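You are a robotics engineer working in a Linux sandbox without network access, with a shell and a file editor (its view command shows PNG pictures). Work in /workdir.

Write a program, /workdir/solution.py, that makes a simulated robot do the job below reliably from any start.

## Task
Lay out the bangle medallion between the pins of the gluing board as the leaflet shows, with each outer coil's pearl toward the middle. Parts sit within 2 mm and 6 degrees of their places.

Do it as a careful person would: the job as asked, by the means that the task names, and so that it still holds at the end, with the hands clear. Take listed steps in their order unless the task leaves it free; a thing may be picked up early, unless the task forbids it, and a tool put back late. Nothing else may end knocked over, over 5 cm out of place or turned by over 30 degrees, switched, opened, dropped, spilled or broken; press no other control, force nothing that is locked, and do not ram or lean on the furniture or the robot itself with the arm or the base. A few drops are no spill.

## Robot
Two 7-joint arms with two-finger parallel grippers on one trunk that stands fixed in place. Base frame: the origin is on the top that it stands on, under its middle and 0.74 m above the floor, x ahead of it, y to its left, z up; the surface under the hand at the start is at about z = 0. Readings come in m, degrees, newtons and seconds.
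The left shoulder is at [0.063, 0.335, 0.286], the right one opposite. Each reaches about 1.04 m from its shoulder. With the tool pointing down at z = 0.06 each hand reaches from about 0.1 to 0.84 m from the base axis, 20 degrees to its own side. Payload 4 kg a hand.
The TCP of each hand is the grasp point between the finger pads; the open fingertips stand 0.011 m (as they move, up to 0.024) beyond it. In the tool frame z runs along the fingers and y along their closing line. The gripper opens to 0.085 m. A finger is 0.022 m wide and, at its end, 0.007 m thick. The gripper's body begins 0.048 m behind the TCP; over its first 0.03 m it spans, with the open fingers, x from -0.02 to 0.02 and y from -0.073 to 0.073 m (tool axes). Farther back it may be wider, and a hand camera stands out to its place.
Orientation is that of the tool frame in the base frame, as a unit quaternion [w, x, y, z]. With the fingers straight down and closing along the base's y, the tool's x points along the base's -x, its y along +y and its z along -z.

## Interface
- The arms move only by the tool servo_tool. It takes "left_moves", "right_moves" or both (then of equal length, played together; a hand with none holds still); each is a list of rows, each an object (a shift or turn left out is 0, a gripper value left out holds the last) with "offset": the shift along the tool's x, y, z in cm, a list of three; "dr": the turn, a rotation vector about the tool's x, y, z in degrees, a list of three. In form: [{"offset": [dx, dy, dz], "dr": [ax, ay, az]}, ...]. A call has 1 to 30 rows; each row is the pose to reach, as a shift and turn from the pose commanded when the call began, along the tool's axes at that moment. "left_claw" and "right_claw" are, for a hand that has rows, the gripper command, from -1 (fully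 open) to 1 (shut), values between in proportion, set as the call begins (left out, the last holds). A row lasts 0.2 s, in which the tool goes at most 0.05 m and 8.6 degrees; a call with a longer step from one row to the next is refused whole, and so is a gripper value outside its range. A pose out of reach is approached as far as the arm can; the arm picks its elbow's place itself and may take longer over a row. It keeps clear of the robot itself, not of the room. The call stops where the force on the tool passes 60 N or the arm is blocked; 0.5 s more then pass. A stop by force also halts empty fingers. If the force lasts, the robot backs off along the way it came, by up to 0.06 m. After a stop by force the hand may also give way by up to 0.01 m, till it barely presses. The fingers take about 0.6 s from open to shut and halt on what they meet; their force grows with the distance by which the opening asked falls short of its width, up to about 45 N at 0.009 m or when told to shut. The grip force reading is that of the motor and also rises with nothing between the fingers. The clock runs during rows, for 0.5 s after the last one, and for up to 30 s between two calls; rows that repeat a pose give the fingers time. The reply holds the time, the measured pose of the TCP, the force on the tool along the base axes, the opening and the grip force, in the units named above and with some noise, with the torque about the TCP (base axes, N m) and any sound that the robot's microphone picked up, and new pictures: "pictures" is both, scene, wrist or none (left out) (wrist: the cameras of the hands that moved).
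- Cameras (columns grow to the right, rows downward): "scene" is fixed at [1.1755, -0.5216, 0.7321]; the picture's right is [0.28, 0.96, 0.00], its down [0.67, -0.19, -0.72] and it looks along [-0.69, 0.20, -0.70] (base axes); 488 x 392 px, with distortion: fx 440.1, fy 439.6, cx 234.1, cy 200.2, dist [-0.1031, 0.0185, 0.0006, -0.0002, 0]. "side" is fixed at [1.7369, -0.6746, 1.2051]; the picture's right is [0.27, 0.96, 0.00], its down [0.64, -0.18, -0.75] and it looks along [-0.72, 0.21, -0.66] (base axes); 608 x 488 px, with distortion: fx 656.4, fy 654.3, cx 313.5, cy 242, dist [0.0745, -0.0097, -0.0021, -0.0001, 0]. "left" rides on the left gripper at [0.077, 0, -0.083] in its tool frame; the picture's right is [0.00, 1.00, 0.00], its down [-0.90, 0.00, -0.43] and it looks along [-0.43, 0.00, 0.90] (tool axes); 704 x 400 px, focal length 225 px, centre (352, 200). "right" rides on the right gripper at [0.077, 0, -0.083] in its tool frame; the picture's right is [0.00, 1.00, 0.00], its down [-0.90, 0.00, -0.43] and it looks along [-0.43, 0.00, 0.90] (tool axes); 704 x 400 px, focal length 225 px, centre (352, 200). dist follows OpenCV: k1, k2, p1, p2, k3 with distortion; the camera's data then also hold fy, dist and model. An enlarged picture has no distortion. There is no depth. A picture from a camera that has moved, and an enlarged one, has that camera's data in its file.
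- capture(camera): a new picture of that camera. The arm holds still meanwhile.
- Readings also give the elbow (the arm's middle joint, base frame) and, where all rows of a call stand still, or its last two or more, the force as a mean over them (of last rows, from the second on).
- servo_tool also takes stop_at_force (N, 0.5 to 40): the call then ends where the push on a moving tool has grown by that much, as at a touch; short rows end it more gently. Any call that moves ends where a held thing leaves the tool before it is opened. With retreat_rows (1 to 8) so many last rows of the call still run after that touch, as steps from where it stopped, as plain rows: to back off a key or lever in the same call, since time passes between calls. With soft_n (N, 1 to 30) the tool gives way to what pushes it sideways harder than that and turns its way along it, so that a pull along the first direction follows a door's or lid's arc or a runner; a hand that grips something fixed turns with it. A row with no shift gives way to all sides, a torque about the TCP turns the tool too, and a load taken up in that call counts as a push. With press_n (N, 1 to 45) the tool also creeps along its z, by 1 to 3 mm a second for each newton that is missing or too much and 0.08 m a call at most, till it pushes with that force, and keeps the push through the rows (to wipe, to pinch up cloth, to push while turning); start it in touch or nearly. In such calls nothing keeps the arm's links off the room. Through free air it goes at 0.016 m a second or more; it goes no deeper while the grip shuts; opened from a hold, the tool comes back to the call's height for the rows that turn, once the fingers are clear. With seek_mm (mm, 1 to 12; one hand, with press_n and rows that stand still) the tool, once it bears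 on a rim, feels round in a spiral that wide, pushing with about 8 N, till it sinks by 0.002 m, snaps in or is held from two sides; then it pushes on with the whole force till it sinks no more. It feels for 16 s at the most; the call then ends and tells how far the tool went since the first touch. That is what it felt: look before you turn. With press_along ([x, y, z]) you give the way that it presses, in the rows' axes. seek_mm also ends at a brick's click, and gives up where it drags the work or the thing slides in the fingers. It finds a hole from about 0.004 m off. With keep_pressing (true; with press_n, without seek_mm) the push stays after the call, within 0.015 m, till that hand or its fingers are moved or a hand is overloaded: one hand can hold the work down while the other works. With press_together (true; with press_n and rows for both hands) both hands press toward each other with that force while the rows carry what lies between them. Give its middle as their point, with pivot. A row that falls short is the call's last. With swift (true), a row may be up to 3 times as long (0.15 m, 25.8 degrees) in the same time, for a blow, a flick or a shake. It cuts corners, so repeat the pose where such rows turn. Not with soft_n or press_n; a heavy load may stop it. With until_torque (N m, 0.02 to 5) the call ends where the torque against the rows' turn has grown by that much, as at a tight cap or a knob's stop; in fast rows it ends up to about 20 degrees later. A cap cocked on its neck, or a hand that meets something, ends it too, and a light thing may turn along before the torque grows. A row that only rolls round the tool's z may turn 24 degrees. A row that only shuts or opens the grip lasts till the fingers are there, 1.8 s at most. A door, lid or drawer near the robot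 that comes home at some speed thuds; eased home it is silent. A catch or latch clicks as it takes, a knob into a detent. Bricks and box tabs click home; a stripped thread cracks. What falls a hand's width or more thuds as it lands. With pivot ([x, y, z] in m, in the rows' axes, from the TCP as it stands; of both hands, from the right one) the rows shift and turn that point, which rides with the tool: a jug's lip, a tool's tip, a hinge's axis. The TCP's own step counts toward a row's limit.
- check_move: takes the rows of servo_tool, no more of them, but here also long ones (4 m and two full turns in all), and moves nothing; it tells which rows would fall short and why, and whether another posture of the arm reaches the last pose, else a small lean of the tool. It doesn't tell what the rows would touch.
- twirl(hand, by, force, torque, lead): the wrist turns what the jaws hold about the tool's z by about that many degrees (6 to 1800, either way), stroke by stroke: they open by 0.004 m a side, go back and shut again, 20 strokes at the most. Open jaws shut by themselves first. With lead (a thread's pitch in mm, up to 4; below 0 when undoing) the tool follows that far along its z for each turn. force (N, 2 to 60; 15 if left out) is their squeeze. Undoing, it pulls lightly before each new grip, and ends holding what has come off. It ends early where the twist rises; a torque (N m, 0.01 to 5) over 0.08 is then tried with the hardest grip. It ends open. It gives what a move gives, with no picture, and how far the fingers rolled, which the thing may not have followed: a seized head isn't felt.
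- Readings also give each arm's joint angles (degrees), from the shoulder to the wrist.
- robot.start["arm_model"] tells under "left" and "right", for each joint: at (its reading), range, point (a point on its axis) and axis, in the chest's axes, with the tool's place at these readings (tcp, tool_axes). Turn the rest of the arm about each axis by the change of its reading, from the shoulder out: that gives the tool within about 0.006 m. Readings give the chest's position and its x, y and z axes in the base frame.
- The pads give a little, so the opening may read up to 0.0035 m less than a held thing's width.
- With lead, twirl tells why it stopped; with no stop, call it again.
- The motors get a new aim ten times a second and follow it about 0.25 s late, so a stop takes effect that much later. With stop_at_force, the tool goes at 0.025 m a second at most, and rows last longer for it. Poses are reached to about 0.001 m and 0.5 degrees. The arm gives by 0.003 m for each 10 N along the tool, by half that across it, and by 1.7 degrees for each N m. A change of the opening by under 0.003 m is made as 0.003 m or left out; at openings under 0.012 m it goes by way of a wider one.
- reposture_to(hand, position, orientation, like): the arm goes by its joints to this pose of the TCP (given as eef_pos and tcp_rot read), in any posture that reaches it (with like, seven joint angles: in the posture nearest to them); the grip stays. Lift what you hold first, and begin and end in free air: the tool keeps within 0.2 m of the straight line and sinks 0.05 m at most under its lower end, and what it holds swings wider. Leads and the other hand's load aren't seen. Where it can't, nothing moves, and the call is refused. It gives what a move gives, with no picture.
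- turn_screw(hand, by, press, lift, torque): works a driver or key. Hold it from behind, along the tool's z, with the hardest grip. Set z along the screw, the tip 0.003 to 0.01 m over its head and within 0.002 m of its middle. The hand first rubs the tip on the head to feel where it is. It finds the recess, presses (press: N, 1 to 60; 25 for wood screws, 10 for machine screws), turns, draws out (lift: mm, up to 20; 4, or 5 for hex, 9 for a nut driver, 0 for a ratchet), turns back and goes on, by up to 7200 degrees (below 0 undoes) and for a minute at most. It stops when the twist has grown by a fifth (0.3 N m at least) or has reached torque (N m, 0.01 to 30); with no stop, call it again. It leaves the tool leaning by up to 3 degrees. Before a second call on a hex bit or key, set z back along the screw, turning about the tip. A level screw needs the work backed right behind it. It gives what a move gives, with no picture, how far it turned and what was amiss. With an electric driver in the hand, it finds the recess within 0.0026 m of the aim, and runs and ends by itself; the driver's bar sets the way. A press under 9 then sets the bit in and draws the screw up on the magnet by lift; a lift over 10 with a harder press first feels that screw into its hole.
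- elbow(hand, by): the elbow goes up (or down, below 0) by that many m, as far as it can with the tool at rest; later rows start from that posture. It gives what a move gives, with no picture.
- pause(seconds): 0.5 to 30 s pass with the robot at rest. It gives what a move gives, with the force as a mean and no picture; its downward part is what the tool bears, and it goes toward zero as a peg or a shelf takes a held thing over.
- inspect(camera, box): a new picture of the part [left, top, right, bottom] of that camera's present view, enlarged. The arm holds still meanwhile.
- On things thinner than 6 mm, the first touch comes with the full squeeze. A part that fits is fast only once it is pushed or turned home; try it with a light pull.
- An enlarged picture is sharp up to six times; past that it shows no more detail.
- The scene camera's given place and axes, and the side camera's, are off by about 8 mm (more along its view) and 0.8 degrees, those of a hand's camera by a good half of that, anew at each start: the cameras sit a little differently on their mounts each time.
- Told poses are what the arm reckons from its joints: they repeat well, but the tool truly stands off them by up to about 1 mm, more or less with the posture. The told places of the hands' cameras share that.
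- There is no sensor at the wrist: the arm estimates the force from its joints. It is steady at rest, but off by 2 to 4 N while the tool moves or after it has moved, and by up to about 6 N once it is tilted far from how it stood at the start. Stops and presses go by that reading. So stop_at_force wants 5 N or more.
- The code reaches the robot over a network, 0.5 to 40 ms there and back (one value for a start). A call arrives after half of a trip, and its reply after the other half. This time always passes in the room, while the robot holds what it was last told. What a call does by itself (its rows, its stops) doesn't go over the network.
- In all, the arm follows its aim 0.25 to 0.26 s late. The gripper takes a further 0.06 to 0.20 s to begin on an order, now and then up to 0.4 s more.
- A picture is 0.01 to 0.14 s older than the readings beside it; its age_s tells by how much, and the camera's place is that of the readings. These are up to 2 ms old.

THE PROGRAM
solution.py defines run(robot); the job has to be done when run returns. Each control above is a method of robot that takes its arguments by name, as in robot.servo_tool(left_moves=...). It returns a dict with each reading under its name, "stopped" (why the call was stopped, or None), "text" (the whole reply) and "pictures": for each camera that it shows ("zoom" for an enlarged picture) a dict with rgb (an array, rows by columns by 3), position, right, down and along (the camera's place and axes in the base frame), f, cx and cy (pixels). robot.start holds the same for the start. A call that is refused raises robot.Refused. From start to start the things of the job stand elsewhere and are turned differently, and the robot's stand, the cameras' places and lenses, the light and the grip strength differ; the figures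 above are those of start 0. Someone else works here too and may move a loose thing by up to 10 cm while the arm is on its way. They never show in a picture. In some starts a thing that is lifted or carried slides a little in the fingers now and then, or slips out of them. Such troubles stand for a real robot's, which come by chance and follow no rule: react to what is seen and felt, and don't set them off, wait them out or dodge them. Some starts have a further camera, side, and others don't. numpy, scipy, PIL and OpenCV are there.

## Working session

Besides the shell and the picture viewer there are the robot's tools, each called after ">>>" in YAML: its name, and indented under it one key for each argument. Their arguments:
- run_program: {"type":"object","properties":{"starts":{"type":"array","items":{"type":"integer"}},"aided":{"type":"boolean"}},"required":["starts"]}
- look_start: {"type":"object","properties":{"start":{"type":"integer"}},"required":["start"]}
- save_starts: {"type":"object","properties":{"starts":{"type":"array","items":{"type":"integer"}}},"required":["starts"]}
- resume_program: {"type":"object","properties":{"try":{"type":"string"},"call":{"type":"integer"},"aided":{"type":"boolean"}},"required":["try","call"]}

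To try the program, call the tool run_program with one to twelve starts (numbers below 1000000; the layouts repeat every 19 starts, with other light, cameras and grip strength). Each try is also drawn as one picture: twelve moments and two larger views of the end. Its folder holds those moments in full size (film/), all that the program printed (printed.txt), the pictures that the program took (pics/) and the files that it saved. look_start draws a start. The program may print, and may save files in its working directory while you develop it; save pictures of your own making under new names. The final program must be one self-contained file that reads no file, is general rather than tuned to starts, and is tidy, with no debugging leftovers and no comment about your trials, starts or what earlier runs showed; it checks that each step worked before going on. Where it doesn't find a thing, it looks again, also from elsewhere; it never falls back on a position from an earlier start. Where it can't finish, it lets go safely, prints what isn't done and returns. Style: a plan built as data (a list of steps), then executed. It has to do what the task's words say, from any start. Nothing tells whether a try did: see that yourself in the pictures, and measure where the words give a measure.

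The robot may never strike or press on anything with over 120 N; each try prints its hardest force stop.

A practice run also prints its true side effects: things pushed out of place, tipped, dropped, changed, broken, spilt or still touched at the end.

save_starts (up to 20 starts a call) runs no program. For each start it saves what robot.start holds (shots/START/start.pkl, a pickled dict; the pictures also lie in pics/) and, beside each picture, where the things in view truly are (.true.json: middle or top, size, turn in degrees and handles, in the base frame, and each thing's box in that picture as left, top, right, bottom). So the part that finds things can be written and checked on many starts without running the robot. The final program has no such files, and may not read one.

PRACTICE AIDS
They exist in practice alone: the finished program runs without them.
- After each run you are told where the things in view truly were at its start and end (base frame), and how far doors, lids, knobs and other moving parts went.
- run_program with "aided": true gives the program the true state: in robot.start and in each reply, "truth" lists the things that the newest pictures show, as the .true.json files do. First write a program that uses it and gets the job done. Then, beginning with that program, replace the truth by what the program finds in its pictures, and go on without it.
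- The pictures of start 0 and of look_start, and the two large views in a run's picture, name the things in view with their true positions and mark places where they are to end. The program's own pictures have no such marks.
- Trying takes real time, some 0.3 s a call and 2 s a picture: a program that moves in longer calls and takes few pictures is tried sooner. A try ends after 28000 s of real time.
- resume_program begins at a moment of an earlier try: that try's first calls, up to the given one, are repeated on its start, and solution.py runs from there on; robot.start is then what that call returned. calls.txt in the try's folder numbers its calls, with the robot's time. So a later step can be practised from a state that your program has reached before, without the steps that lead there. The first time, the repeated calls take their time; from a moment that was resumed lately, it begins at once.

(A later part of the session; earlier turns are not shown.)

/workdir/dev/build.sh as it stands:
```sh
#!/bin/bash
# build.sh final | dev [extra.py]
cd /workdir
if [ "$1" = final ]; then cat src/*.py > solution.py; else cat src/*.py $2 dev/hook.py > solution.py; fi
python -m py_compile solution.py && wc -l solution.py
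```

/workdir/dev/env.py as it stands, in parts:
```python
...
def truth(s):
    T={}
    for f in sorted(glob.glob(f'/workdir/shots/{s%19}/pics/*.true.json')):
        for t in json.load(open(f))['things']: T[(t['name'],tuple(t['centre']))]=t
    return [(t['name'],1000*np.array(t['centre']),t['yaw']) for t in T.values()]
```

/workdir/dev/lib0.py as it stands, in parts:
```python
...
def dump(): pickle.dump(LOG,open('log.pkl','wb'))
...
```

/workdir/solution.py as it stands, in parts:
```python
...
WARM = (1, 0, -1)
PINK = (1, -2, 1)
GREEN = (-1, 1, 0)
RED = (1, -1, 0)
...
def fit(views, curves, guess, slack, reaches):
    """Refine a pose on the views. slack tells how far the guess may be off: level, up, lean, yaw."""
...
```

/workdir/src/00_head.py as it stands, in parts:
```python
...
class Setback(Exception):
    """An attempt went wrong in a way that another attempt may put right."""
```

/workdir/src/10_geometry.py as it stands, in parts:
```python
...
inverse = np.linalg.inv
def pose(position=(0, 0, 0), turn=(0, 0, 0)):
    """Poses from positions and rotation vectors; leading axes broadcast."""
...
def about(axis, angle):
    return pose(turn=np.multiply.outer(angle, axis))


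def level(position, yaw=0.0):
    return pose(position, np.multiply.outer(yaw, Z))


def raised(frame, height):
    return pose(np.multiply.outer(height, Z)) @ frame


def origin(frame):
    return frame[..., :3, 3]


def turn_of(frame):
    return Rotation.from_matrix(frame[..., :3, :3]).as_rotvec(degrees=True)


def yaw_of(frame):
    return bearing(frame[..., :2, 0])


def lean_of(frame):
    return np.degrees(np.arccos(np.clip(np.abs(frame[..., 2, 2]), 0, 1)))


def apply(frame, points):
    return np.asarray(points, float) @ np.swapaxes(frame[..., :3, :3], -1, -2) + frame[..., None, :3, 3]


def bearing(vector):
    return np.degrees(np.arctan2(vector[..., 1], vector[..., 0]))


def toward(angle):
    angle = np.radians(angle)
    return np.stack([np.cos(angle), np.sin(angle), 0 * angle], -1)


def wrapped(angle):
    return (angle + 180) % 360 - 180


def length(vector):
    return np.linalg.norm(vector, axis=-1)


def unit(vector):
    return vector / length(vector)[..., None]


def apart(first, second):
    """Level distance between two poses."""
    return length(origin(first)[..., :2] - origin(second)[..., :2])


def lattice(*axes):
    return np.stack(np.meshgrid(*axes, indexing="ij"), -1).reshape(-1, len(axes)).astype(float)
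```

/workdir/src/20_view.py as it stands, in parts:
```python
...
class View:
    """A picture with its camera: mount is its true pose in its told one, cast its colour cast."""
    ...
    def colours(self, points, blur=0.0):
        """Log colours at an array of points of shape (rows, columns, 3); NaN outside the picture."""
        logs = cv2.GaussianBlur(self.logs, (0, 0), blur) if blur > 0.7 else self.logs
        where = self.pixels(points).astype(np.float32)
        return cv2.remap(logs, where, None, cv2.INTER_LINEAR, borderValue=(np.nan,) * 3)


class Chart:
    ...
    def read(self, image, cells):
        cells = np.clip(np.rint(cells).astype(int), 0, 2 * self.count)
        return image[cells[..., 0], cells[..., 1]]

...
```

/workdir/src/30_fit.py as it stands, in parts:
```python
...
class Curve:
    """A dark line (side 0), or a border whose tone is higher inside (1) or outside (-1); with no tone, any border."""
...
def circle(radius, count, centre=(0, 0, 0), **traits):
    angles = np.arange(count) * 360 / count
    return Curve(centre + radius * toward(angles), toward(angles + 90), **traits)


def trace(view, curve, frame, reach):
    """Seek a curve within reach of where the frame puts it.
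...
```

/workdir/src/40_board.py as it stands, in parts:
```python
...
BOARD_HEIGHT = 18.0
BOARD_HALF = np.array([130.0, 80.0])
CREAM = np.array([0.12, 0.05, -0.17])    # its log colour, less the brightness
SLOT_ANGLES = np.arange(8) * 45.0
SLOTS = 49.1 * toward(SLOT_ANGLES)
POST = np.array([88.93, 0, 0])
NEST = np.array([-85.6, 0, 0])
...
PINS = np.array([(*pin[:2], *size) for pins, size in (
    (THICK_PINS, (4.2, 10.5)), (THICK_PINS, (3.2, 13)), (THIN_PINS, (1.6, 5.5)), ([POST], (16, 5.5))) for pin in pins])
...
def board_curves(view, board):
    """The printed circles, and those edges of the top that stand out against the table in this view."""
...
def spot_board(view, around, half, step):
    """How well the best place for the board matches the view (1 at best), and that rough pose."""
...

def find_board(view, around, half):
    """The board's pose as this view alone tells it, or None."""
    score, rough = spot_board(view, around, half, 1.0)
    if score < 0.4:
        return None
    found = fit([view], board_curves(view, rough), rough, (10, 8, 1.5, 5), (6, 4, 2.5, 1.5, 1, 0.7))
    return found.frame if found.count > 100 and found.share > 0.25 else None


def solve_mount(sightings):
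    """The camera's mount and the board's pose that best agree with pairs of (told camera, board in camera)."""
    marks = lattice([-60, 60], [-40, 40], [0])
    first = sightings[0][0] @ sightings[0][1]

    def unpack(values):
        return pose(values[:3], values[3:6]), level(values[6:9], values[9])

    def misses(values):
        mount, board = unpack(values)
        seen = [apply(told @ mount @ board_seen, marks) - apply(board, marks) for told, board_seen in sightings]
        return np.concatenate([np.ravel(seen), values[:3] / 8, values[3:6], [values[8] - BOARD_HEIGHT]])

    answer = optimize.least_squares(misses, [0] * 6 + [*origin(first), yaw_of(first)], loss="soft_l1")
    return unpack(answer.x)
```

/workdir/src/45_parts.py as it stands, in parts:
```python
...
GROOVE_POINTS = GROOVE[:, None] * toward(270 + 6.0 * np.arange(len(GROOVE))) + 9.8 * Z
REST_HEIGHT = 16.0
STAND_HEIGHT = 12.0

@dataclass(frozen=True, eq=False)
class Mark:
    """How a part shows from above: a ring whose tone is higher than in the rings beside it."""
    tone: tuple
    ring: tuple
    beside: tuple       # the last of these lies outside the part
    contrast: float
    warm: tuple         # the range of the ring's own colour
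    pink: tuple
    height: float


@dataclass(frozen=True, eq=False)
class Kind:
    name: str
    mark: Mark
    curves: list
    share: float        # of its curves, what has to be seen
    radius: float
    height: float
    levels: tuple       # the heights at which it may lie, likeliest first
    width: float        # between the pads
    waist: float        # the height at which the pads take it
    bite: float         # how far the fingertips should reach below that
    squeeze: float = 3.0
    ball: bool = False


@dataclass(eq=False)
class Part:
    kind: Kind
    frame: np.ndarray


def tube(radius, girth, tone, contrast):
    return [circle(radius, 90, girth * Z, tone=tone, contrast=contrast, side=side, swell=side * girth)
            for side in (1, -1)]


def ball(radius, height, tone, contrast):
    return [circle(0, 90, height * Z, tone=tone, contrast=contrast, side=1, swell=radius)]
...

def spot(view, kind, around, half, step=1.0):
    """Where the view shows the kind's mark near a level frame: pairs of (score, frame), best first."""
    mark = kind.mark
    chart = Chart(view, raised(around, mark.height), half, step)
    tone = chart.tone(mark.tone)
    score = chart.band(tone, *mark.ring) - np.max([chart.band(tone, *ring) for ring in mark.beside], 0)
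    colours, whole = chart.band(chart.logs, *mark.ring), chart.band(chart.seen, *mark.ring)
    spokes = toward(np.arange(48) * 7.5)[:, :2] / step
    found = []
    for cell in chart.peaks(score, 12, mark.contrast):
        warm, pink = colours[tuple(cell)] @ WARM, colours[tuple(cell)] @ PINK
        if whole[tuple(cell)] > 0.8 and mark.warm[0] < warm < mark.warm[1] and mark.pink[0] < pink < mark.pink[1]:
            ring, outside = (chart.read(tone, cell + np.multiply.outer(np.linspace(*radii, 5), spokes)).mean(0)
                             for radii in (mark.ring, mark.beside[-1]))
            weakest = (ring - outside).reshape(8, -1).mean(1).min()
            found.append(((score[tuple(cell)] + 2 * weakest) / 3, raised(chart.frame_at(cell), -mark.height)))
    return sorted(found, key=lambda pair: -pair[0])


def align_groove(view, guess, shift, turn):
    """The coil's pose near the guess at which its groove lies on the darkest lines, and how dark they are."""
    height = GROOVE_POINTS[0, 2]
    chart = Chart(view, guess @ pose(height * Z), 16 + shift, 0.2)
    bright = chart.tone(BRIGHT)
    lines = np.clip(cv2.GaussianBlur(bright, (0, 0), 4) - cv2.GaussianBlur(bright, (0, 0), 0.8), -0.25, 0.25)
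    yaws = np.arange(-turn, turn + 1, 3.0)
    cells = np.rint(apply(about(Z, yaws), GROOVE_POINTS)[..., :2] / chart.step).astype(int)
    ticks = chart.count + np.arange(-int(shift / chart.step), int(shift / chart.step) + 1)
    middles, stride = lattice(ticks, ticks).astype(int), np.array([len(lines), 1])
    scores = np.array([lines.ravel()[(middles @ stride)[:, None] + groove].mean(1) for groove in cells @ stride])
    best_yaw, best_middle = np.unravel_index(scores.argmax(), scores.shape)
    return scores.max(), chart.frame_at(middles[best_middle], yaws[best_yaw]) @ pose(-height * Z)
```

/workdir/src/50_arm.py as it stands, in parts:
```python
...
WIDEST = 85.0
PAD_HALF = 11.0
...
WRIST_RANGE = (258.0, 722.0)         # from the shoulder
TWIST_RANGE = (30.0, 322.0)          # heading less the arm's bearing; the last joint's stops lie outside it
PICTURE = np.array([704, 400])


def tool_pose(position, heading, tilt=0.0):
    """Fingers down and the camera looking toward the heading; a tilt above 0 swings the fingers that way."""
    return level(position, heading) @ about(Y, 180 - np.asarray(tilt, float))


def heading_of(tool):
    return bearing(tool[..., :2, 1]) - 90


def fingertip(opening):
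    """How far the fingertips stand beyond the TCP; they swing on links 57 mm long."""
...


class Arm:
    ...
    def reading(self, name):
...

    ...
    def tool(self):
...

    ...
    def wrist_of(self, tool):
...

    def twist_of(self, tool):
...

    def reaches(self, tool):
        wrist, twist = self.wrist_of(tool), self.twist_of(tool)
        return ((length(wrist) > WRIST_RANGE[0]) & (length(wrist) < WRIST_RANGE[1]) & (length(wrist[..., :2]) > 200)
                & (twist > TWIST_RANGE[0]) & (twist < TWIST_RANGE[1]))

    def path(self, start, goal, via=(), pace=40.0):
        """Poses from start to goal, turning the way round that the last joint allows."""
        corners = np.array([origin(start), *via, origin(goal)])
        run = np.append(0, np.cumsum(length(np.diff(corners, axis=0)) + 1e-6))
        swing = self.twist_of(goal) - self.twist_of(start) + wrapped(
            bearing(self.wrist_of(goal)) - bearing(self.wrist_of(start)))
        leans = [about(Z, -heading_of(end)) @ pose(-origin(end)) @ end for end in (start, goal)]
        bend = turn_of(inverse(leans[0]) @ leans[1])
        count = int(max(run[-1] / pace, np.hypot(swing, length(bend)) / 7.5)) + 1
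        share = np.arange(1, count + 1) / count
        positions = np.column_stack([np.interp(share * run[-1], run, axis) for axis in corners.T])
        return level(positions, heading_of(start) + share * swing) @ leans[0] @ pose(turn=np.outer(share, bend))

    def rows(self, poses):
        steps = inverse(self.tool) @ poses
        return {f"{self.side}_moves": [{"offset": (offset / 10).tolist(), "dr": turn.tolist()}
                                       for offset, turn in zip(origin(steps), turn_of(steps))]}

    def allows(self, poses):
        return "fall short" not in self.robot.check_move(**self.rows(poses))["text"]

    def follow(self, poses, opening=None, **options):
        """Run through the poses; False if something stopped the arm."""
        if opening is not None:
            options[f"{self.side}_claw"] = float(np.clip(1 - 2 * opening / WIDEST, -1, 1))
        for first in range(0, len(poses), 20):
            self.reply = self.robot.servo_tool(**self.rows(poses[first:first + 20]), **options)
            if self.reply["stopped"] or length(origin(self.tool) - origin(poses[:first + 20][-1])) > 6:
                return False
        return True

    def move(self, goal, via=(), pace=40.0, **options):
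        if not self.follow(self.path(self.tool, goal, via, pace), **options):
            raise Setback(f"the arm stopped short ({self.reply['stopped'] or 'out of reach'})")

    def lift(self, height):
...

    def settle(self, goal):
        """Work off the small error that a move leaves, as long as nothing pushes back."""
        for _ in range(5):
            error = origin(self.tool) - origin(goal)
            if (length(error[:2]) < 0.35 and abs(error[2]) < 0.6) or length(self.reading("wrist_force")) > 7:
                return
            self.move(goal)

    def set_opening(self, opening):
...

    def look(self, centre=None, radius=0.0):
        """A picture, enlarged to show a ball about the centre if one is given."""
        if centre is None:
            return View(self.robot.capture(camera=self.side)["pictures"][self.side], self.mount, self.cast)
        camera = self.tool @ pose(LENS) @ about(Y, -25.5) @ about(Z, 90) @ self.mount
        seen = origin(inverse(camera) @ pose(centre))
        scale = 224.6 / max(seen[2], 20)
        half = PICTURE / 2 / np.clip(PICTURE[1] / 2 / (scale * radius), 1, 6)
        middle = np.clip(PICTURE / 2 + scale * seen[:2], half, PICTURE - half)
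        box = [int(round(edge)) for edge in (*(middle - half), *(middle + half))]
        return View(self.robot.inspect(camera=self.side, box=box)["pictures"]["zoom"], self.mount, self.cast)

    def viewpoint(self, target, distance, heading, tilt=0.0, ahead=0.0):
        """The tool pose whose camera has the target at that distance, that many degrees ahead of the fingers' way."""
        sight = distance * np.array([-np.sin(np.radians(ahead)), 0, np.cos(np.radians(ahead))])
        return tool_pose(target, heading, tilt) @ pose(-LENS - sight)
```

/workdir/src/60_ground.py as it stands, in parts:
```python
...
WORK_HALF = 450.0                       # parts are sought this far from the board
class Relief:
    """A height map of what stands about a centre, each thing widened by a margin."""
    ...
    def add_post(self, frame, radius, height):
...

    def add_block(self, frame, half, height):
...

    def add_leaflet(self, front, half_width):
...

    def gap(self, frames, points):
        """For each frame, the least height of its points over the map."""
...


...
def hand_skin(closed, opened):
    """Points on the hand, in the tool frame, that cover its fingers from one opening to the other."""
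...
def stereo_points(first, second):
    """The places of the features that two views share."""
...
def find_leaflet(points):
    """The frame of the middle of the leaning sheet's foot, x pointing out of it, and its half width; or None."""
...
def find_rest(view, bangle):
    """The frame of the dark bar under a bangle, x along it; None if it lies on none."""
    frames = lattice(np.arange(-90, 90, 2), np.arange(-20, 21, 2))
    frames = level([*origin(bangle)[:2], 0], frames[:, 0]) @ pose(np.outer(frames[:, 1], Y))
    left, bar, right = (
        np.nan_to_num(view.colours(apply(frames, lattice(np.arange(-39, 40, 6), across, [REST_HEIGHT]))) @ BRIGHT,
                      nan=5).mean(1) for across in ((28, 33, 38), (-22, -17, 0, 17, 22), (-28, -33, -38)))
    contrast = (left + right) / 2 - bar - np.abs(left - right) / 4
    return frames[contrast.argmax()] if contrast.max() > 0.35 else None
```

View /workdir/dev/a.png

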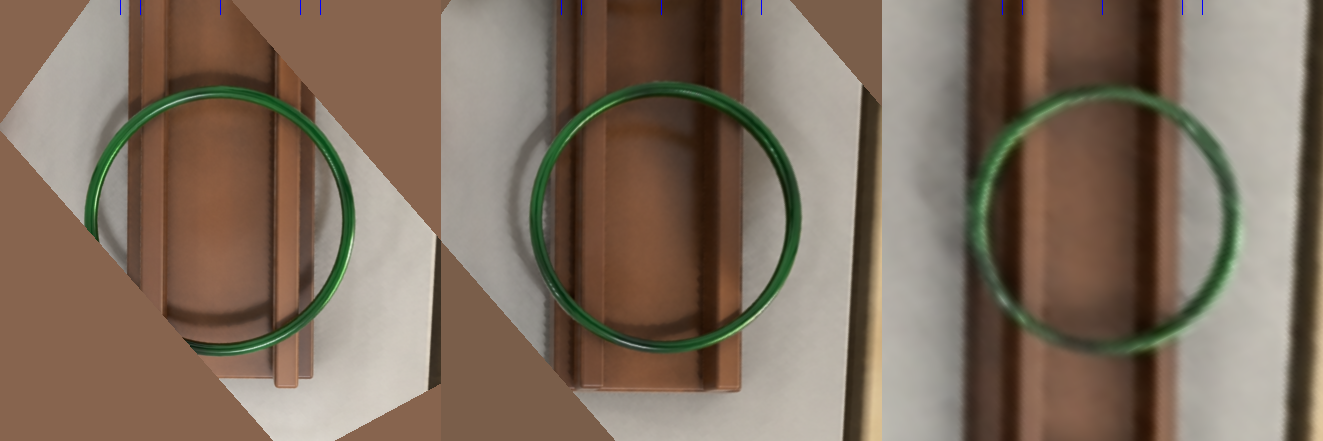

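```bash
cd /workdir/src; grep -h -o '{"name": "pearl stand"[^}]*}' ../shots/*/pics/*.true.json | head -2; python - <<'E'
s=open('60_ground.py').read()
s=s.replace("across, [REST_HEIGHT]))","across, [7]))").replace("((28, 33, 38), (-22, -17, 0, 17, 22), (-28, -33, -38))","((27, 30, 36), (-23, -20, 0, 20, 23), (-27, -30, -36))")
open('60_ground.py','w').write(s)

s=open('45_parts.py').read()
a=s.index("@dataclass(frozen=True, eq=False)\nclass Kind"); b=s.index("def spot(view")
s=s[:a]+'''@dataclass(frozen=True, eq=False)
class Kind:
    name: str
    body: tuple         # pairs of radius and height
    levels: tuple       # the heights at which it may lie, likeliest first
    mark: Mark
    curves: list
    width: float        # between the pads
    waist: float        # the height at which the pads take it
    bite: float         # how far inside the pads' edges that point should lie
    lowest: float       # how low the fingertips may go
    squeeze: float = 3.0
    share: float = 0.3  # of its curves, what has to be seen
    reaches: tuple = (3, 1.5, 0.8, 0.6)
    ball: bool = False

    @property
    def radius(self):
        return self.body[0][0]


@dataclass(eq=False)
class Part:
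    kind: Kind
    frame: np.ndarray


def tube(radius, girth, tone, contrast):
    return [circle(radius, 90, girth * Z, tone=tone, contrast=contrast, side=side, swell=side * girth)
            for side in (1, -1)]


def ball(radius, centre, tone, contrast, **traits):
    return circle(0, 72, np.array(centre), tone=tone, contrast=contrast, side=1, swell=radius, **traits)


CENTRE = Kind(
    "centre piece", ((33.5, 1.2), (15, 11)), (0, BOARD_HEIGHT),
    Mark(PINK, (19, 31), ((0, 13), (36, 42)), 0.3, (0, 0.5), (0.55, 1.2), 1),
    [circle(33.15, 120, 0.6 * Z, tone=PINK, contrast=0.2, side=1, swell=0.4)],
    width=29.5, waist=8, bite=4.5, lowest=2.5)
COIL = Kind(
    "coil", ((15, 10),), (0, BOARD_HEIGHT),
    Mark(BROWN, (9, 14), ((19, 25),), 0.2, (0.4, 1.1), (-0.5, -0.1), 7),
    [Curve(GROOVE_POINTS, unit(np.gradient(GROOVE_POINTS, axis=0))), ball(4.5, (4.6, 0, 5), None, 0.12, hole=(7.9, 9.5))],
    width=29.7, waist=8, bite=4, lowest=1, share=0.5, reaches=(0.8, 0.6, 0.5))
BANGLE = Kind(
    "bangle", ((33.5, 3),), (REST_HEIGHT, 0, BOARD_HEIGHT + 10),
    Mark(GREEN, (30.5, 33.5), ((26, 29), (35, 38)), 0.1, (-1.5, 0.4), (-4, -0.15), 1.5),
    tube(32, 1.5, GREEN, 0.25),
    width=66.8, waist=1.5, bite=3, lowest=-4)
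PEARL = Kind(
    "pearl", ((4.5, 9),), (STAND_HEIGHT,),
    Mark(BROWN, (6, 11), ((0, 3), (17, 22)), 0.3, (0.3, 1.1), (-0.1, 0.3), 2),
    [ball(4.45, 4.5 * Z, None, 0.15)],
    width=8.8, waist=4.5, bite=1.8, lowest=2.5, squeeze=2, reaches=(2, 1, 0.6), ball=True)
RING = Kind(
    "hanging ring", ((24, 7),), (0, BOARD_HEIGHT),
    Mark(WARM, (17.5, 23.5), ((10, 15), (26, 31)), 0.3, (1, 2.5), (-0.9, 0.3), 3.5),
    tube(20.5, 3.5, WARM, 0.2),
    width=48, waist=3.5, bite=2.5, lowest=0.8)
POMPOM = Kind(
    "pompom", ((22, 40),), (0, BOARD_HEIGHT),
    Mark(RED, (0, 19), ((27, 35),), 0.8, (1, 3), (1, 3), 17),
    [ball(21.5, 17 * Z, RED, 0.3)],
    width=38.5, waist=17, bite=8, lowest=5, squeeze=3.5, reaches=(6, 5, 5), ball=True)


'''+s[b:]
s=s.rstrip()+'''


def locate(views, kind, guess, turn=24):
    """The part's pose near the guess, or None if the views don't show it there."""
    if kind is COIL:
        guess = align_groove(views[-1], guess, 4, turn)[1]
    depth = 0.1 if kind.ball and len(views) == 1 else 3
    found = fit(views, kind.curves, guess, (3, depth, 0.01 if kind.ball else 8, 8 if kind is COIL else 0.01), kind.reaches)
    return found if found.share > kind.share and found.count > 15 else None


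'''
s=s.replace("return scores.max(), chart.frame_at","return chart.frame_at").replace("turn)[1]","turn)").replace("lies on the darkest lines, and how dark they are.","lies on the darkest lines.")
open('45_parts.py','w').write(s)

s=open('50_arm.py').read()
a=s.index("    def path("); b=s.index("    def rows(")
s=s[:a]+'''    def path(self, start, goal, pace):
        """Poses in a line from start to goal, turning the way round that the last joint allows."""
        swing = self.twist_of(goal) - self.twist_of(start) + wrapped(
            bearing(self.wrist_of(goal)) - bearing(self.wrist_of(start)))
        leans = [inverse(level(origin(end), heading_of(end))) @ end for end in (start, goal)]
        shift, bend = origin(goal - start), turn_of(inverse(leans[0]) @ leans[1])
        count = int(max(length(shift) / pace, (abs(swing) + length(bend)) / 8)) + 1
        share = np.arange(1, count + 1) / count
        return (level(origin(start) + np.outer(share, shift), heading_of(start) + share * swing)
                @ leans[0] @ pose(turn=np.outer(share, bend)))

'''+s[b:]
s=s.replace("def move(self, goal, via=(), pace=40.0, **options):","def move(self, goal, pace=40.0, **options):").replace("self.path(self.tool, goal, via, pace)","self.path(self.tool, goal, pace)")
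a=s.index("    def reaches("); b=s.index("    def path(")
s=s[:a]+'''    def spans(self, tool):
        wrist = self.wrist_of(tool)
        return (length(wrist) > WRIST_RANGE[0]) & (length(wrist) < WRIST_RANGE[1]) & (length(wrist[..., :2]) > 200)

    def strain(self, tool):
        """How awkward the poses are for the arm; infinite for those out of its reach."""
        twist, stretch = self.twist_of(tool), length(self.wrist_of(tool))
        cost = (((twist - 180) / 110) ** 6 + (lean_of(tool) / 12) ** 2
                + np.maximum(WRIST_RANGE[0] + 30 - stretch, 0) / 6 + np.maximum(stretch - WRIST_RANGE[1] + 30, 0) / 6)
        return np.where(self.spans(tool) & (twist > TWIST_RANGE[0]) & (twist < TWIST_RANGE[1]), cost, np.inf)

'''+s[b:]
a=s.index("    def allows("); b=s.index("    def follow(")
s=s[:a]+s[b:]
s=s.replace('''    def settle(self, goal):''','''    def lower(self, goal):
        """Go gently to a pose below; False if the hand met something on the way."""
        height = origin(self.tool - goal)[2]
        if height > 20:
            self.move(raised(goal, 16), pace=15, stop_at_force=None)
        arrived = self.follow(self.path(self.tool, goal, 4), stop_at_force=7)
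        if arrived:
            self.settle(goal)
        return arrived or length(origin(self.tool - goal)) < 1.5

    def settle(self, goal):''').replace(", stop_at_force=None","")
s=s.replace('''        sight = distance * np.array([-np.sin(np.radians(ahead)), 0, np.cos(np.radians(ahead))])
''','''        sight = origin(about(Y, -np.asarray(ahead, float)) @ pose(np.multiply.outer(distance, Z)))
''')
open('50_arm.py','w').write(s)
E
cat > 70_plan.py <<'E'
# ---------------------------------------------------------------- the plan

@dataclass(frozen=True, eq=False)
class Step:
    name: str
    kind: Kind
    seat: np.ndarray    # in the board's frame
    keyed: bool = False     # whether its turn matters


DISC = CENTRE.body[0][1]
PLAN = [
    Step("centre piece", CENTRE, pose()),
    *(Step(f"coil {n + 1}", COIL, level(SLOTS[n], SLOT_ANGLES[n] + 180), keyed=True) for n in range(8)),
    *(Step(f"bangle {n + 1}", BANGLE, pose((DISC + 3 * n) * Z)) for n in range(3)),
    Step("pearl", PEARL, pose(DISC * Z)),
    Step("hanging ring", RING, pose(POST)),
    Step("pompom", POMPOM, pose(NEST)),
]
ATTEMPTS = 6
CARRY_HEIGHT = 48.0     # of the fingertips or of the foot of what they hold
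LOOK_HEIGHT = 330.0     # above all that stands on the table
APPROACH_ROOM = 13.0    # the opening beyond the part's width, coming
RELEASE_ROOM = 5.0      # and going
LONGEST_DROP = 16.0


E
cat > 80_job.py <<'E'
# ---------------------------------------------------------------- the work

class Job:
    def __init__(self, robot):
        self.robot = robot
        self.arm = self.board = self.leaflet = None
        self.rests, self.stands, self.loose, self.laid = [], [], [], []
        self.held = None    # a Part whose frame is given in the tool's

    # ------------------------------------------------------------ getting ready

    def prepare(self):
        """Find the board, give the work to the nearer arm, calibrate its camera and survey the table."""
        pictures = self.robot.start["pictures"].values()
        guesses = sorted((spot_board(View(picture), (400, 0), 900, 2.0) for picture in pictures), key=lambda g: -g[0])
        arms = [Arm(self.robot, side) for side in ("left", "right")]
        for _, guess in guesses:
            self.arm, idle = sorted(arms, key=lambda arm: length(arm.shoulder - origin(guess)))
            try:
                idle.park()
                self.arm.lift(LOOK_HEIGHT)
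                self.seek_board(guess)
                self.calibrate()
                return self.survey()
            except Setback as setback:
                last = setback
        raise last

    def outward(self):
        return bearing(origin(self.board) - self.arm.shoulder)

    def seek_board(self, guess):
        arm, self.board = self.arm, guess
        for twist in (90, 270):
            arm.move(tool_pose([*origin(guess)[:2], LOOK_HEIGHT], self.outward() + twist))
            arm.move(arm.viewpoint(origin(guess), 330, self.outward() + twist, ahead=12), opening=WIDEST)
            score, board = spot_board(arm.look(), origin(guess), 300, 1.0)
            if score > (0.3 if self.laid else 0.55):
                self.board = board
                return
        raise Setback("the gluing board isn't in sight")

    def calibrate(self):
        """Look at the board from all round to learn how the camera sits on the hand."""
        arm, sightings = self.arm, []
        for twist, tilt in ((90, 0), (135, -25), (180, 0), (225, 20), (270, 0)):
            arm.move(arm.viewpoint(origin(self.board), 200, self.outward() + twist, tilt, 10))
            view = arm.look(origin(self.board), 85)
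            found = refit_board(view, self.board, 8)
            if found.count > 120:
                sightings.append((view.told, inverse(view.camera) @ found.frame))
                arm.mount, self.board = solve_mount(sightings)
                colour = np.nanmedian(view.colours(apply(found.frame, lattice(*[np.arange(-20, 21, 4)] * 2, [0]))[None])[0], 0)
                arm.cast = arm.cast + colour - colour.mean() - CREAM
        if len(sightings) < 4:
            raise Setback("the board's marks can't be made out")

    def survey(self):
        """Map the leaflet, the holders and the loose parts from above the board."""
        arm, middle, views, points = self.arm, origin(self.board) * [1, 1, 0], [], []
        arm.move(raised(arm.tool, 30), pace=15, opening=WIDEST)
        for twist, shifts in ((270, (-1, 1)), (90, (1, -1))):
            heading, pair = self.outward() + twist, []
            for shift in shifts:
                aside = shift * toward(self.outward())
                self.travel(arm.viewpoint(middle + 50 * aside, 400, heading))
                pair.append(arm.look())
                views.append(arm.look(middle + 200 * aside + 130 * toward(heading), 210))
            points.append(stereo_points(*pair))
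        if self.leaflet is None:
            points = np.vstack(points)
            self.leaflet = find_leaflet(points[length(points[:, :2] - middle[:2]) < WORK_HALF + 100])
        self.take_stock(views)

    def take_stock(self, views):
        self.loose, self.rests = [], []
        screen = self.relief(0)
        for kind in dict.fromkeys(step.kind for step in PLAN):
            missing = sum(step.kind is kind and step not in self.laid for step in PLAN)
            finds = [(score, frame, view) for view in views for height in kind.levels if missing
                     for score, frame in spot(view, kind, level([*origin(self.board)[:2], height]), WORK_HALF, 1.25)]
            for _, frame, view in sorted(finds, key=lambda find: -find[0]):
                sight = np.linspace(origin(frame) + 25 * Z, origin(view.camera), 40)
                if missing and self.may_lie(kind, frame) and screen.gap(np.eye(4), sight) > 0:
                    missing -= 1
                    self.note(Part(kind, frame), view)

    def may_lie(self, kind, frame):
        """Whether a further part of this kind could lie there."""
        local = origin(inverse(self.board) @ frame)
        known = [part.frame for part in self.loose if part.kind is kind]
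        known += [self.board @ step.seat for step in self.laid if step.kind is kind is not BANGLE]
        return ((np.abs(local[:2]) < BOARD_HALF).all() == (local[2] > -1)
                and all(apart(frame, other) > 1.4 * kind.radius + 5 for other in known))

    def note(self, part, view):
        """Enter a loose part, and the holder that it lies on."""
        self.loose.append(part)
        if part.kind is PEARL:
            self.stands = [level([*origin(part.frame)[:2], 0])]
        rest = find_rest(view, part.frame) if part.kind is BANGLE else None
        if rest is not None:
            self.rests = [other for other in self.rests if apart(other, rest) > 40] + [rest]

    def relief(self, margin, without=None):
        relief = Relief(origin(self.board), margin)
        relief.add_block(self.board, BOARD_HALF, 0)
        relief.add_post(pose(self.arm.shoulder), 70, 0)
        for x, y, radius, height in PINS:
            relief.add_post(self.board @ pose((x, y, 0)), radius, height)
        for stand in self.stands:
            relief.add_post(stand, 14, STAND_HEIGHT)
        for rest in self.rests:
            relief.add_block(rest, (60, 25), 7)
            for side in (-1, 1):
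                relief.add_block(rest @ pose(17 * side * Y), (60, 3), REST_HEIGHT)
        for part in self.loose + [Part(step.kind, self.board @ step.seat) for step in self.laid]:
            for radius, height in part.kind.body if part is not without else ():
                relief.add_post(part.frame, radius, height)
        if self.leaflet is not None:
            relief.add_leaflet(*self.leaflet)
        return relief

    # ------------------------------------------------------------ moving about

    def travel(self, goal, **options):
        """Move through free air, by way of another pose if something stands in the straight way."""
        arm, start, relief = self.arm, self.arm.tool, self.relief(2)
        widths = (arm.opening, options.get("opening", arm.opening))
        skin = hand_skin(min(widths), max(widths))
        if self.held:
            skin = np.vstack([skin, apply(self.held.frame, circle(self.held.kind.radius, 16).points)])
        room = min(6, relief.gap(start, skin) - 1, relief.gap(goal, skin) - 1)

        def clear(first, second):
            poses = arm.path(first, second, 10)
            return arm.spans(poses[:-1]).all() and relief.gap(poses, skin).min() > room

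        pace = 25 if self.held else 40
        if not clear(start, goal):
            straight = arm.path(start, goal, 10)
            shifts = pose(lattice(*[np.arange(-150, 151, 50)] * 2, (0, 25, 70, 150)))
            stops = np.concatenate([shifts @ end for end in (start, straight[len(straight) // 2], goal)])
            detours = length(origin(stops - start)) + length(origin(stops - goal)) + origin(stops)[:, 2]
            usable = arm.spans(stops) & (relief.gap(stops, skin) > room)
            stop = next((stop for stop in stops[usable][np.argsort(detours[usable])]
                         if clear(start, stop) and clear(stop, goal)), None)
            if stop is None:
                raise Setback("there is no clear way")
            arm.move(stop, pace)
        arm.move(goal, pace, **options)

    def look_down_at(self, frame, radius):
        """A close picture from as nearly above as the arm and the room allow."""
        arm = self.arm
        heading, tilt, distance = lattice(np.arange(0, 360, 10), np.arange(-50, 21, 10), (165, 200, 250, 320)).T
        tools = arm.viewpoint(origin(frame), distance, heading, tilt, np.clip(-tilt, 3, 30))
        cost = arm.strain(tools) + distance / 25 + np.abs(arm.twist_of(tools) - arm.twist_of(arm.tool)) / 60
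        cost[self.relief(4).gap(tools, hand_skin(30, WIDEST)) < 15] = np.inf
        if np.isinf(cost.min()):
            raise Setback("there is no place to look from")
        self.travel(tools[cost.argmin()], opening=WIDEST)
        return arm.look(origin(frame), radius)

    def hover(self, tool):
        """The pose straight above at which the hand and its load pass over the work."""
        lowest = apply(tool, hand_skin(0, 0))[:, 2].min()
        if self.held:
            lowest = min(lowest, origin(tool @ self.held.frame)[2])
        return raised(tool, max(CARRY_HEIGHT - lowest, 12))

    # ------------------------------------------------------------ choosing poses

    def releases(self, step, held, relief):
        """The tool poses that leave a part held like this on its seat, and their costs."""
        seats = self.board @ step.seat @ about(Z, np.arange(0, 360, 360 if step.keyed else 7.5))
        tools = seats @ inverse(held)[..., None, :, :]
        skin = hand_skin(step.kind.width, step.kind.width + RELEASE_ROOM)
        drop = np.maximum(1.0 - relief.gap(tools, skin), 0.4)
        tools = raised(tools, drop)
        return tools, np.where(drop < LONGEST_DROP, self.arm.strain(tools) + drop / 2, np.inf)

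    def choose_grip(self, step, part):
        """The tool pose that takes the part best, given where it has to go."""
        kind = part.kind
        heading, tilt, depth = lattice(np.arange(0, 360, 5), np.arange(-55, 31, 5), (0.5, 0.75, 1, 1.4, 1.8)).T
        depth, sine, cosine = depth * kind.bite, np.sin(np.radians(np.abs(tilt))), np.cos(np.radians(tilt))
        from_side = np.minimum(depth / (sine + 1e-6) / 2, PAD_HALF)
        from_tip = (depth - from_side * sine) / cosine
        contact = np.column_stack([np.sign(tilt) * (PAD_HALF - from_side), 0 * tilt, fingertip(kind.width) - from_tip])
        tools = tool_pose(origin(part.frame @ pose(kind.waist * Z)), heading, tilt) @ pose(-contact)
        cost = self.arm.strain(tools) + 12 * np.abs(np.minimum(from_side, from_tip) / kind.bite - 1)
        cost += np.abs(self.arm.twist_of(tools) - self.arm.twist_of(self.arm.tool)) / 120
        usable = np.isfinite(cost) & np.isfinite(self.arm.strain(raised(tools, 40))) & (kind.waist - depth >= kind.lowest)
        tools, cost = tools[usable], cost[usable]
        skin = hand_skin(kind.width, kind.width + APPROACH_ROOM)
        for margin, penalty in ((0.8, np.inf), (2, 5), (5, 3)):
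            cost[self.relief(margin, part).gap(tools, skin) < 0.5] += penalty
            tools, cost = tools[np.isfinite(cost)], cost[np.isfinite(cost)]
        relief, best = self.relief(1, part), (np.inf, None)
        for index in np.argsort(cost):
            if cost[index] >= best[0]:
                break
            total = cost[index] + self.releases(step, inverse(tools[index]) @ part.frame, relief)[1].min()
            if total < best[0]:
                best = (total, tools[index])
        if best[1] is None:
            raise Setback("the fingers can't get at it")
        return best[1]

    def choose_release(self, step):
        tools, cost = self.releases(step, self.held.frame, self.relief(1))
        cost = cost + np.abs(self.arm.twist_of(tools) - self.arm.twist_of(self.arm.tool)) / 60
        if np.isinf(cost.min()):
            raise Setback("it can't be set down as it is held")
        return tools[cost.argmin()]

    # ------------------------------------------------------------ one step

    def find(self, kind):
        """A loose part of this kind, seen closely, and that view."""
        for surveys in range(3):
            if surveys:
                self.survey()
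            hints = [part for part in self.loose if part.kind is kind]
            for hint in sorted(hints, key=lambda part: apart(part.frame, self.board)):
                view = self.look_down_at(hint.frame, kind.radius + 22)
                self.loose.remove(hint)
                finds = [locate([view], kind, frame, 180) for height in kind.levels for _, frame
                         in spot(view, kind, level([*origin(hint.frame)[:2], height]), kind.radius + 25, 0.5)[:2]]
                finds = [found for found in finds if found and apart(found.frame, hint.frame) < 20]
                if finds:
                    self.note(Part(kind, max(finds, key=lambda found: found.count).frame), view)
                    return self.loose[-1], view
                if not surveys:
                    break
        raise Setback(f"no loose {kind.name} is in sight")

    def pick(self, step, part, view):
        arm, kind = self.arm, part.kind
        grip = self.choose_grip(step, part)
        self.travel(self.hover(grip), opening=kind.width + APPROACH_ROOM)
        closer = arm.look(origin(part.frame) + kind.waist * Z, kind.radius + 8)
        found = locate([closer], kind, part.frame)
        if not found or apart(found.frame, part.frame) > 4:
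            raise Setback("it is no longer where it was")
        found = locate([view, closer], kind, found.frame) or found
        grip, part.frame = pose(origin(found.frame - part.frame)) @ grip, found.frame
        if not arm.lower(grip):
            raise Setback("the fingers met something")
        arm.set_opening(kind.width - kind.squeeze)
        self.held = Part(kind, inverse(arm.tool) @ part.frame)
        self.loose.remove(part)
        self.check_hold()
        arm.move(self.hover(arm.tool), pace=10)

    def check_hold(self):
        """See how the part sits in the fingers now."""
        arm, kind = self.arm, self.held.kind
        frame = arm.tool @ self.held.frame
        found = locate([arm.look(origin(frame @ pose(kind.waist * Z)), kind.radius + 8)], kind, frame)
        if not found:
            self.held = None
            raise Setback("it isn't in the fingers")
        self.held.frame = inverse(arm.tool) @ found.frame

    def check_board(self):
        view = self.arm.look(origin(self.arm.tool * [[1], [1], [0], [1]]) + BOARD_HEIGHT * Z, 75)
        found = fit([view], board_curves(view, self.board), self.board, (1.5, 0.7, 0.15, 0.7), (2.5, 1.5, 1, 0.7))
        if found.count > 25:
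            self.board = level(origin(found.frame), yaw_of(found.frame))

    def place(self, step):
        arm = self.arm
        self.travel(self.hover(self.choose_release(step)))
        self.check_board()
        for _ in range(6):
            self.check_hold()
            goal = self.choose_release(step)
            miss = inverse(self.board @ step.seat) @ arm.tool @ self.held.frame
            height = origin(arm.tool - goal)[2]
            turn = length(turn_of(inverse(goal) @ arm.tool))
            if length(origin(miss)[:2]) < 0.6 and height < 1.5 and turn < 1.5:
                break
            if height > 3 or length(origin(miss)[:2]) > 1.5 or turn > 3:
                arm.move(raised(arm.tool, max(10 - height, 0)), pace=10)
                arm.move(raised(goal, 10), pace=10)
                arm.settle(raised(goal, 10))
            if not arm.lower(goal):
                arm.move(raised(arm.tool, 8), pace=10)
        else:
            raise Setback("it doesn't go down between the pins")
        arm.set_opening(step.kind.width + RELEASE_ROOM)
        self.held = None
        arm.move(self.hover(arm.tool), pace=8)

    def verify(self, step):
        """Look whether the part lies on its seat; if it doesn't, it counts as loose again."""
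        seat, kind = self.board @ step.seat, step.kind
        views = [self.arm.look(origin(seat) + kind.waist * Z, kind.radius + 8)]
        found = locate(views, kind, seat)
        if not seated(step, seat, found):
            views.append(self.look_down_at(seat, kind.radius + 12))
            found = locate(views, kind, seat, 180)
        if not seated(step, seat, found):
            if found:
                self.loose.append(Part(kind, found.frame))
            raise Setback("it doesn't lie on its seat")
        self.laid.append(step)

    def lay(self, step):
        self.pick(step, *self.find(step.kind))
        self.place(step)
        self.verify(step)

    def recover(self):
        """Get the hand up and empty after a setback."""
        self.arm.move(raised(self.arm.tool, 0), opening=min(self.arm.opening + 8, WIDEST))
        self.held = None
        self.arm.move(self.hover(self.arm.tool), pace=10)


def seated(step, seat, found):
    if not found:
        return False
    miss = inverse(seat) @ found.frame
    return (length(origin(miss)[:2]) < 1.6 and abs(origin(miss)[2]) < 2 and lean_of(miss) < 5
            and (not step.keyed or abs(yaw_of(miss)) < 4))


def run(robot):
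    job = Job(robot)
    job.prepare()
    for step in PLAN:
        for _ in range(3):
            try:
                job.lay(step)
                break
            except Setback as setback:
                print(f"{step.name}: {setback}")
                job.recover()
        else:
            return
    job.look_down_at(job.board, 110)
E
python - <<'E'
s=open('/workdir/src/40_board.py').read()
a=s.index("def find_board("); b=s.index("def solve_mount")
s=s[:a]+'''def refit_board(view, guess, doubt):
    """The board's pose in a view, from a guess that may be off by the doubt."""
    curves, shifts = board_curves(view, guess), lattice([-doubt, 0, doubt], [-doubt, 0, doubt], [0])
    return max((fit([view], curves, start, (10, 8, 1.5, 5), (5, 3, 2, 1.2, 0.8)) for start in guess @ pose(shifts)),
               key=lambda found: found.count)


'''+s[b:]
open('/workdir/src/40_board.py','w').write(s)
s=open('/workdir/src/50_arm.py').read()
s=s.replace('''    def lower(self, goal):''','''    def park(self):
        self.lift(LOOK_HEIGHT)
        out = (origin(self.tool) - self.shoulder) * [1, 1, 0]
        self.move(pose(290 * unit(out) - out) @ self.tool)

    def lower(self, goal):''').replace("PICTURE = np.array([704, 400])","PICTURE = np.array([704, 400])\nLOOK_HEIGHT = 330.0                  # above all that stands on the table")
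open('/workdir/src/50_arm.py','w').write(s)
s=open('/workdir/src/70_plan.py').read()
s=s.replace("LOOK_HEIGHT = 330.0     # above all that stands on the table\n","")
open('/workdir/src/70_plan.py','w').write(s)
E
cat > ../dev/hook.py <<'E'


# ---- development hooks (not part of the final program)
import pickle as _pickle, time as _time, sys as _sys, traceback as _tb
_LOG=[]; _TXT=[]; _J=[None]; _STEP=['']
def _say(*a): _TXT.append(' '.join(str(x) for x in a))
def _six(T): return np.r_[origin(T),turn_of(T)].round(2)
def _hd(a,T): return 'p%s h%.0f tw%.0f lean%.0f wr%.0f'%(origin(T).round(1),wrapped(heading_of(T)),a.twist_of(T),lean_of(T),length(a.wrist_of(T)))
_look=Arm.look
def _logged(self,centre=None,radius=0.0):
    v=_look(self,centre,radius); f=_sys._getframe(1); j=_J[0]
    v.index=len(_LOG)
    _LOG.append(dict(tag=f.f_code.co_name,step=_STEP[0],told=v.told,focal=v.focal,middle=v.middle,mount=v.mount,cast=self.cast,png=cv2.imencode('.png',v.rgb)[1],tool=self.tool,opening=self.opening,centre=centre,side=self.side,time=self.reply['time'],q=self.reading('joint angles'),board=j and j.board,fits=[],held=j and j.held and j.held.frame))
    _say('  view',v.index,f.f_code.co_name,'t%.0f'%self.reply['time'],_hd(self,self.tool),'q',self.reading('joint angles').round().astype(int),'F',self.reading('wrist_force'),'op %.1f/%.0f'%(self.opening,self.reading('gripper_force')))
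    return v
Arm.look=_logged
_locate=locate
def locate(views,kind,guess,*a,**k):
    r=_locate(views,kind,guess,*a,**k)
    _LOG[views[-1].index]['fits'].append(dict(kind=kind.name,views=[v.index for v in views],guess=guess,frame=r and r.frame,share=r and r.share))
    _say('    locate',kind.name,[v.index for v in views],*(('at',origin(r.frame).round(2),'yaw %.1f lean %.1f'%(yaw_of(r.frame),lean_of(r.frame)),'moved',origin(r.frame-guess).round(2),'%.1f'%wrapped(yaw_of(r.frame)-yaw_of(guess)),'share %.2f'%r.share) if r else ('NONE',)))
    return r
def _wrap(cls,name,after):
    f=getattr(cls,name)
    def g(self,*a,**k):
        t=_time.process_time()
        try: r=f(self,*a,**k)
        except Setback as e: _say('!!',name,e); raise
        after(self,r,a,_time.process_time()-t); return r
    g.__name__=name; setattr(cls,name,g)
_wrap(Job,'choose_grip',lambda j,r,a,t:_say('  grip',_hd(j.arm,r),'held',origin(inverse(r)@a[1].frame).round(1),'cpu %.1f'%t))
_wrap(Job,'check_hold',lambda j,r,a,t:_say('    held',_six(inverse(j.arm.tool)@level(origin(j.arm.tool),heading_of(j.arm.tool))@pose()@inverse(level(origin(j.arm.tool),heading_of(j.arm.tool)))@j.arm.tool@j.held.frame)[:3]))
_wrap(Job,'check_board',lambda j,r,a,t:_say('    board',origin(j.board).round(2),'%.2f'%yaw_of(j.board)))
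_wrap(Job,'calibrate',lambda j,r,a,t:_say('mount',_six(j.arm.mount),'board',origin(j.board).round(2),'%.2f'%yaw_of(j.board),'cast',j.arm.cast))
_wrap(Job,'survey',lambda j,r,a,t:_say('survey cpu %.1f'%t,[(p.kind.name,*origin(p.frame).round().astype(int).tolist()) for p in j.loose],'leaflet',j.leaflet and (_six(j.leaflet[0]),j.leaflet[1]),'rests',len(j.rests)))
_wrap(Arm,'lower',lambda m,r,a,t:_say('    lower',r,'err',origin(m.tool-a[0]).round(2),'F',m.reading('wrist_force'),m.reply['stopped'] or ''))
_follow=Arm.follow
def _fl(self,poses,opening=None,**o):
    r=_follow(self,poses,opening,**o)
    if not r: _say('    STOPPED',self.reply['stopped'],_hd(self,self.tool),'goal',_hd(self,poses[-1]),'q',self.reading('joint angles').round(),'F',self.reading('wrist_force'))
    return r
Arm.follow=_fl
_seated=seated
def seated(step,seat,found):
    r=_seated(step,seat,found); _say('  seated',step.name,r,found and _six(inverse(seat)@found.frame)); return r
_lay=Job.lay
def _l(self,step):
    _STEP[0]=step.name; _say('==',step.name); return _lay(self,step)
Job.lay=_l
_init=Job.__init__
def _i(self,*a): _J[0]=self; _init(self,*a)
Job.__init__=_i
_run=run
def run(robot):
    np.set_printoptions(precision=2,suppress=True,linewidth=250)
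    t=_time.time(); del _LOG[:],_TXT[:]
    try: _run(robot)
    except Exception: _say(_tb.format_exc()); print(_tb.format_exc()[-600:])
    finally:
        _pickle.dump(_LOG,open('views.pkl','wb')); open('trace.txt','w').write('\n'.join(_TXT)+'\n'); print('real %.0f s, %d pictures'%(_time.time()-t,len(_LOG)))
E
cd ..; dev/build.sh dev
```

```text
{"name": "pearl stand", "centre": [0.415, 0.348, 0.007], "size": [0.028, 0.028, 0.013], "yaw": -127.0, "tilt": 0, "foot_top_z": [0.0, 0.013], "box": [259, 142, 278, 160]}
{"name": "pearl stand", "centre": [0.415, 0.348, 0.007], "size": [0.028, 0.028, 0.013], "yaw": -127.0, "tilt": 0, "foot_top_z": [0.0, 0.013], "box": [500, 155, 519, 172]}
1168 solution.py
```

>>> run_program:
  starts: [1]

```text
start 1: the program ran to its end; ended at 449 s after 453 calls; force stops 0; side effects: none; picture: runs/011_start1/film.png
truly, at the start (base frame, m): pink centre piece middle [0.471, -0.198, 0.006], turned -44.0 degrees; pearl coil middle [0.626, -0.338, 0.005], turned -53.0 degrees; pearl coil middle [0.658, -0.469, 0.005], turned 154.0 degrees; pearl coil middle [0.626, -0.521, 0.005], turned -130.0 degrees; pearl coil middle [0.735, -0.457, 0.005], turned -51.0 degrees; pearl coil middle [0.564, -0.565, 0.005], turned 78.0 degrees; pearl coil middle [0.624, -0.606, 0.005], turned -108.0 degrees; pearl coil middle [0.518, -0.627, 0.005], turned 147.0 degrees; pearl coil middle [0.682, -0.566, 0.005], turned 64.0 degrees; thin bangle middle [0.347, -0.234, 0.018], turned 138.0 degrees; thin bangle middle [0.281, -0.306, 0.018], turned 138.0 degrees; thin bangle middle [0.215, -0.379, 0.018], turned 138.0 degrees; hanging ring middle [0.387, -0.317, 0.004], turned 105.0 degrees; tight pompom middle [0.304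, -0.405, 0.017], turned -93.0 degrees; medallion leaflet middle [0.223, -0.666, 0.133], turned 137.0 degrees; gluing board middle [0.497, -0.451, 0.016], turned 135.0 degrees
truly, at the end (base frame, m): pink centre piece middle [0.496, -0.451, 0.024], turned -75.0 degrees; pearl coil middle [0.531, -0.485, 0.023], turned -44.0 degrees; pearl coil middle [0.496, -0.499, 0.023], turned -90.0 degrees; pearl coil middle [0.463, -0.417, 0.033], turned 135.0 degrees; pearl coil middle [0.463, -0.416, 0.023], turned 123.0 degrees; pearl coil middle [0.462, -0.485, 0.023], turned -135.0 degrees; pearl coil middle [0.531, -0.416, 0.023], turned 45.0 degrees; pearl coil middle [0.545, -0.451, 0.023], turned -2.0 degrees; pearl coil middle [0.496, -0.401, 0.023], turned 89.0 degrees; thin bangle middle [0.347, -0.234, 0.018], turned 138.0 degrees; thin bangle middle [0.281, -0.306, 0.018], turned 138.0 degrees; thin bangle middle [0.215, -0.379, 0.018], turned 138.0 degrees; loose pearl middle [0.468, -0.291, 0.017], turned 144.0 degrees; hanging ring middle [0.387, -0.317, 0.004], turned 105.0 degrees; tight pompom middle [0.304, -0.405, 0.017], turned -93.0 degrees; pearl stand middle [0.468, -0.291, 0.007], turned 144.0 degrees
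coil 2: it isn't in the fingers
coil 7: it doesn't lie on its seat
coil 7: it doesn't lie on its seat
coil 7: no loose coil is in sight
real 289 s, 124 pictures
```

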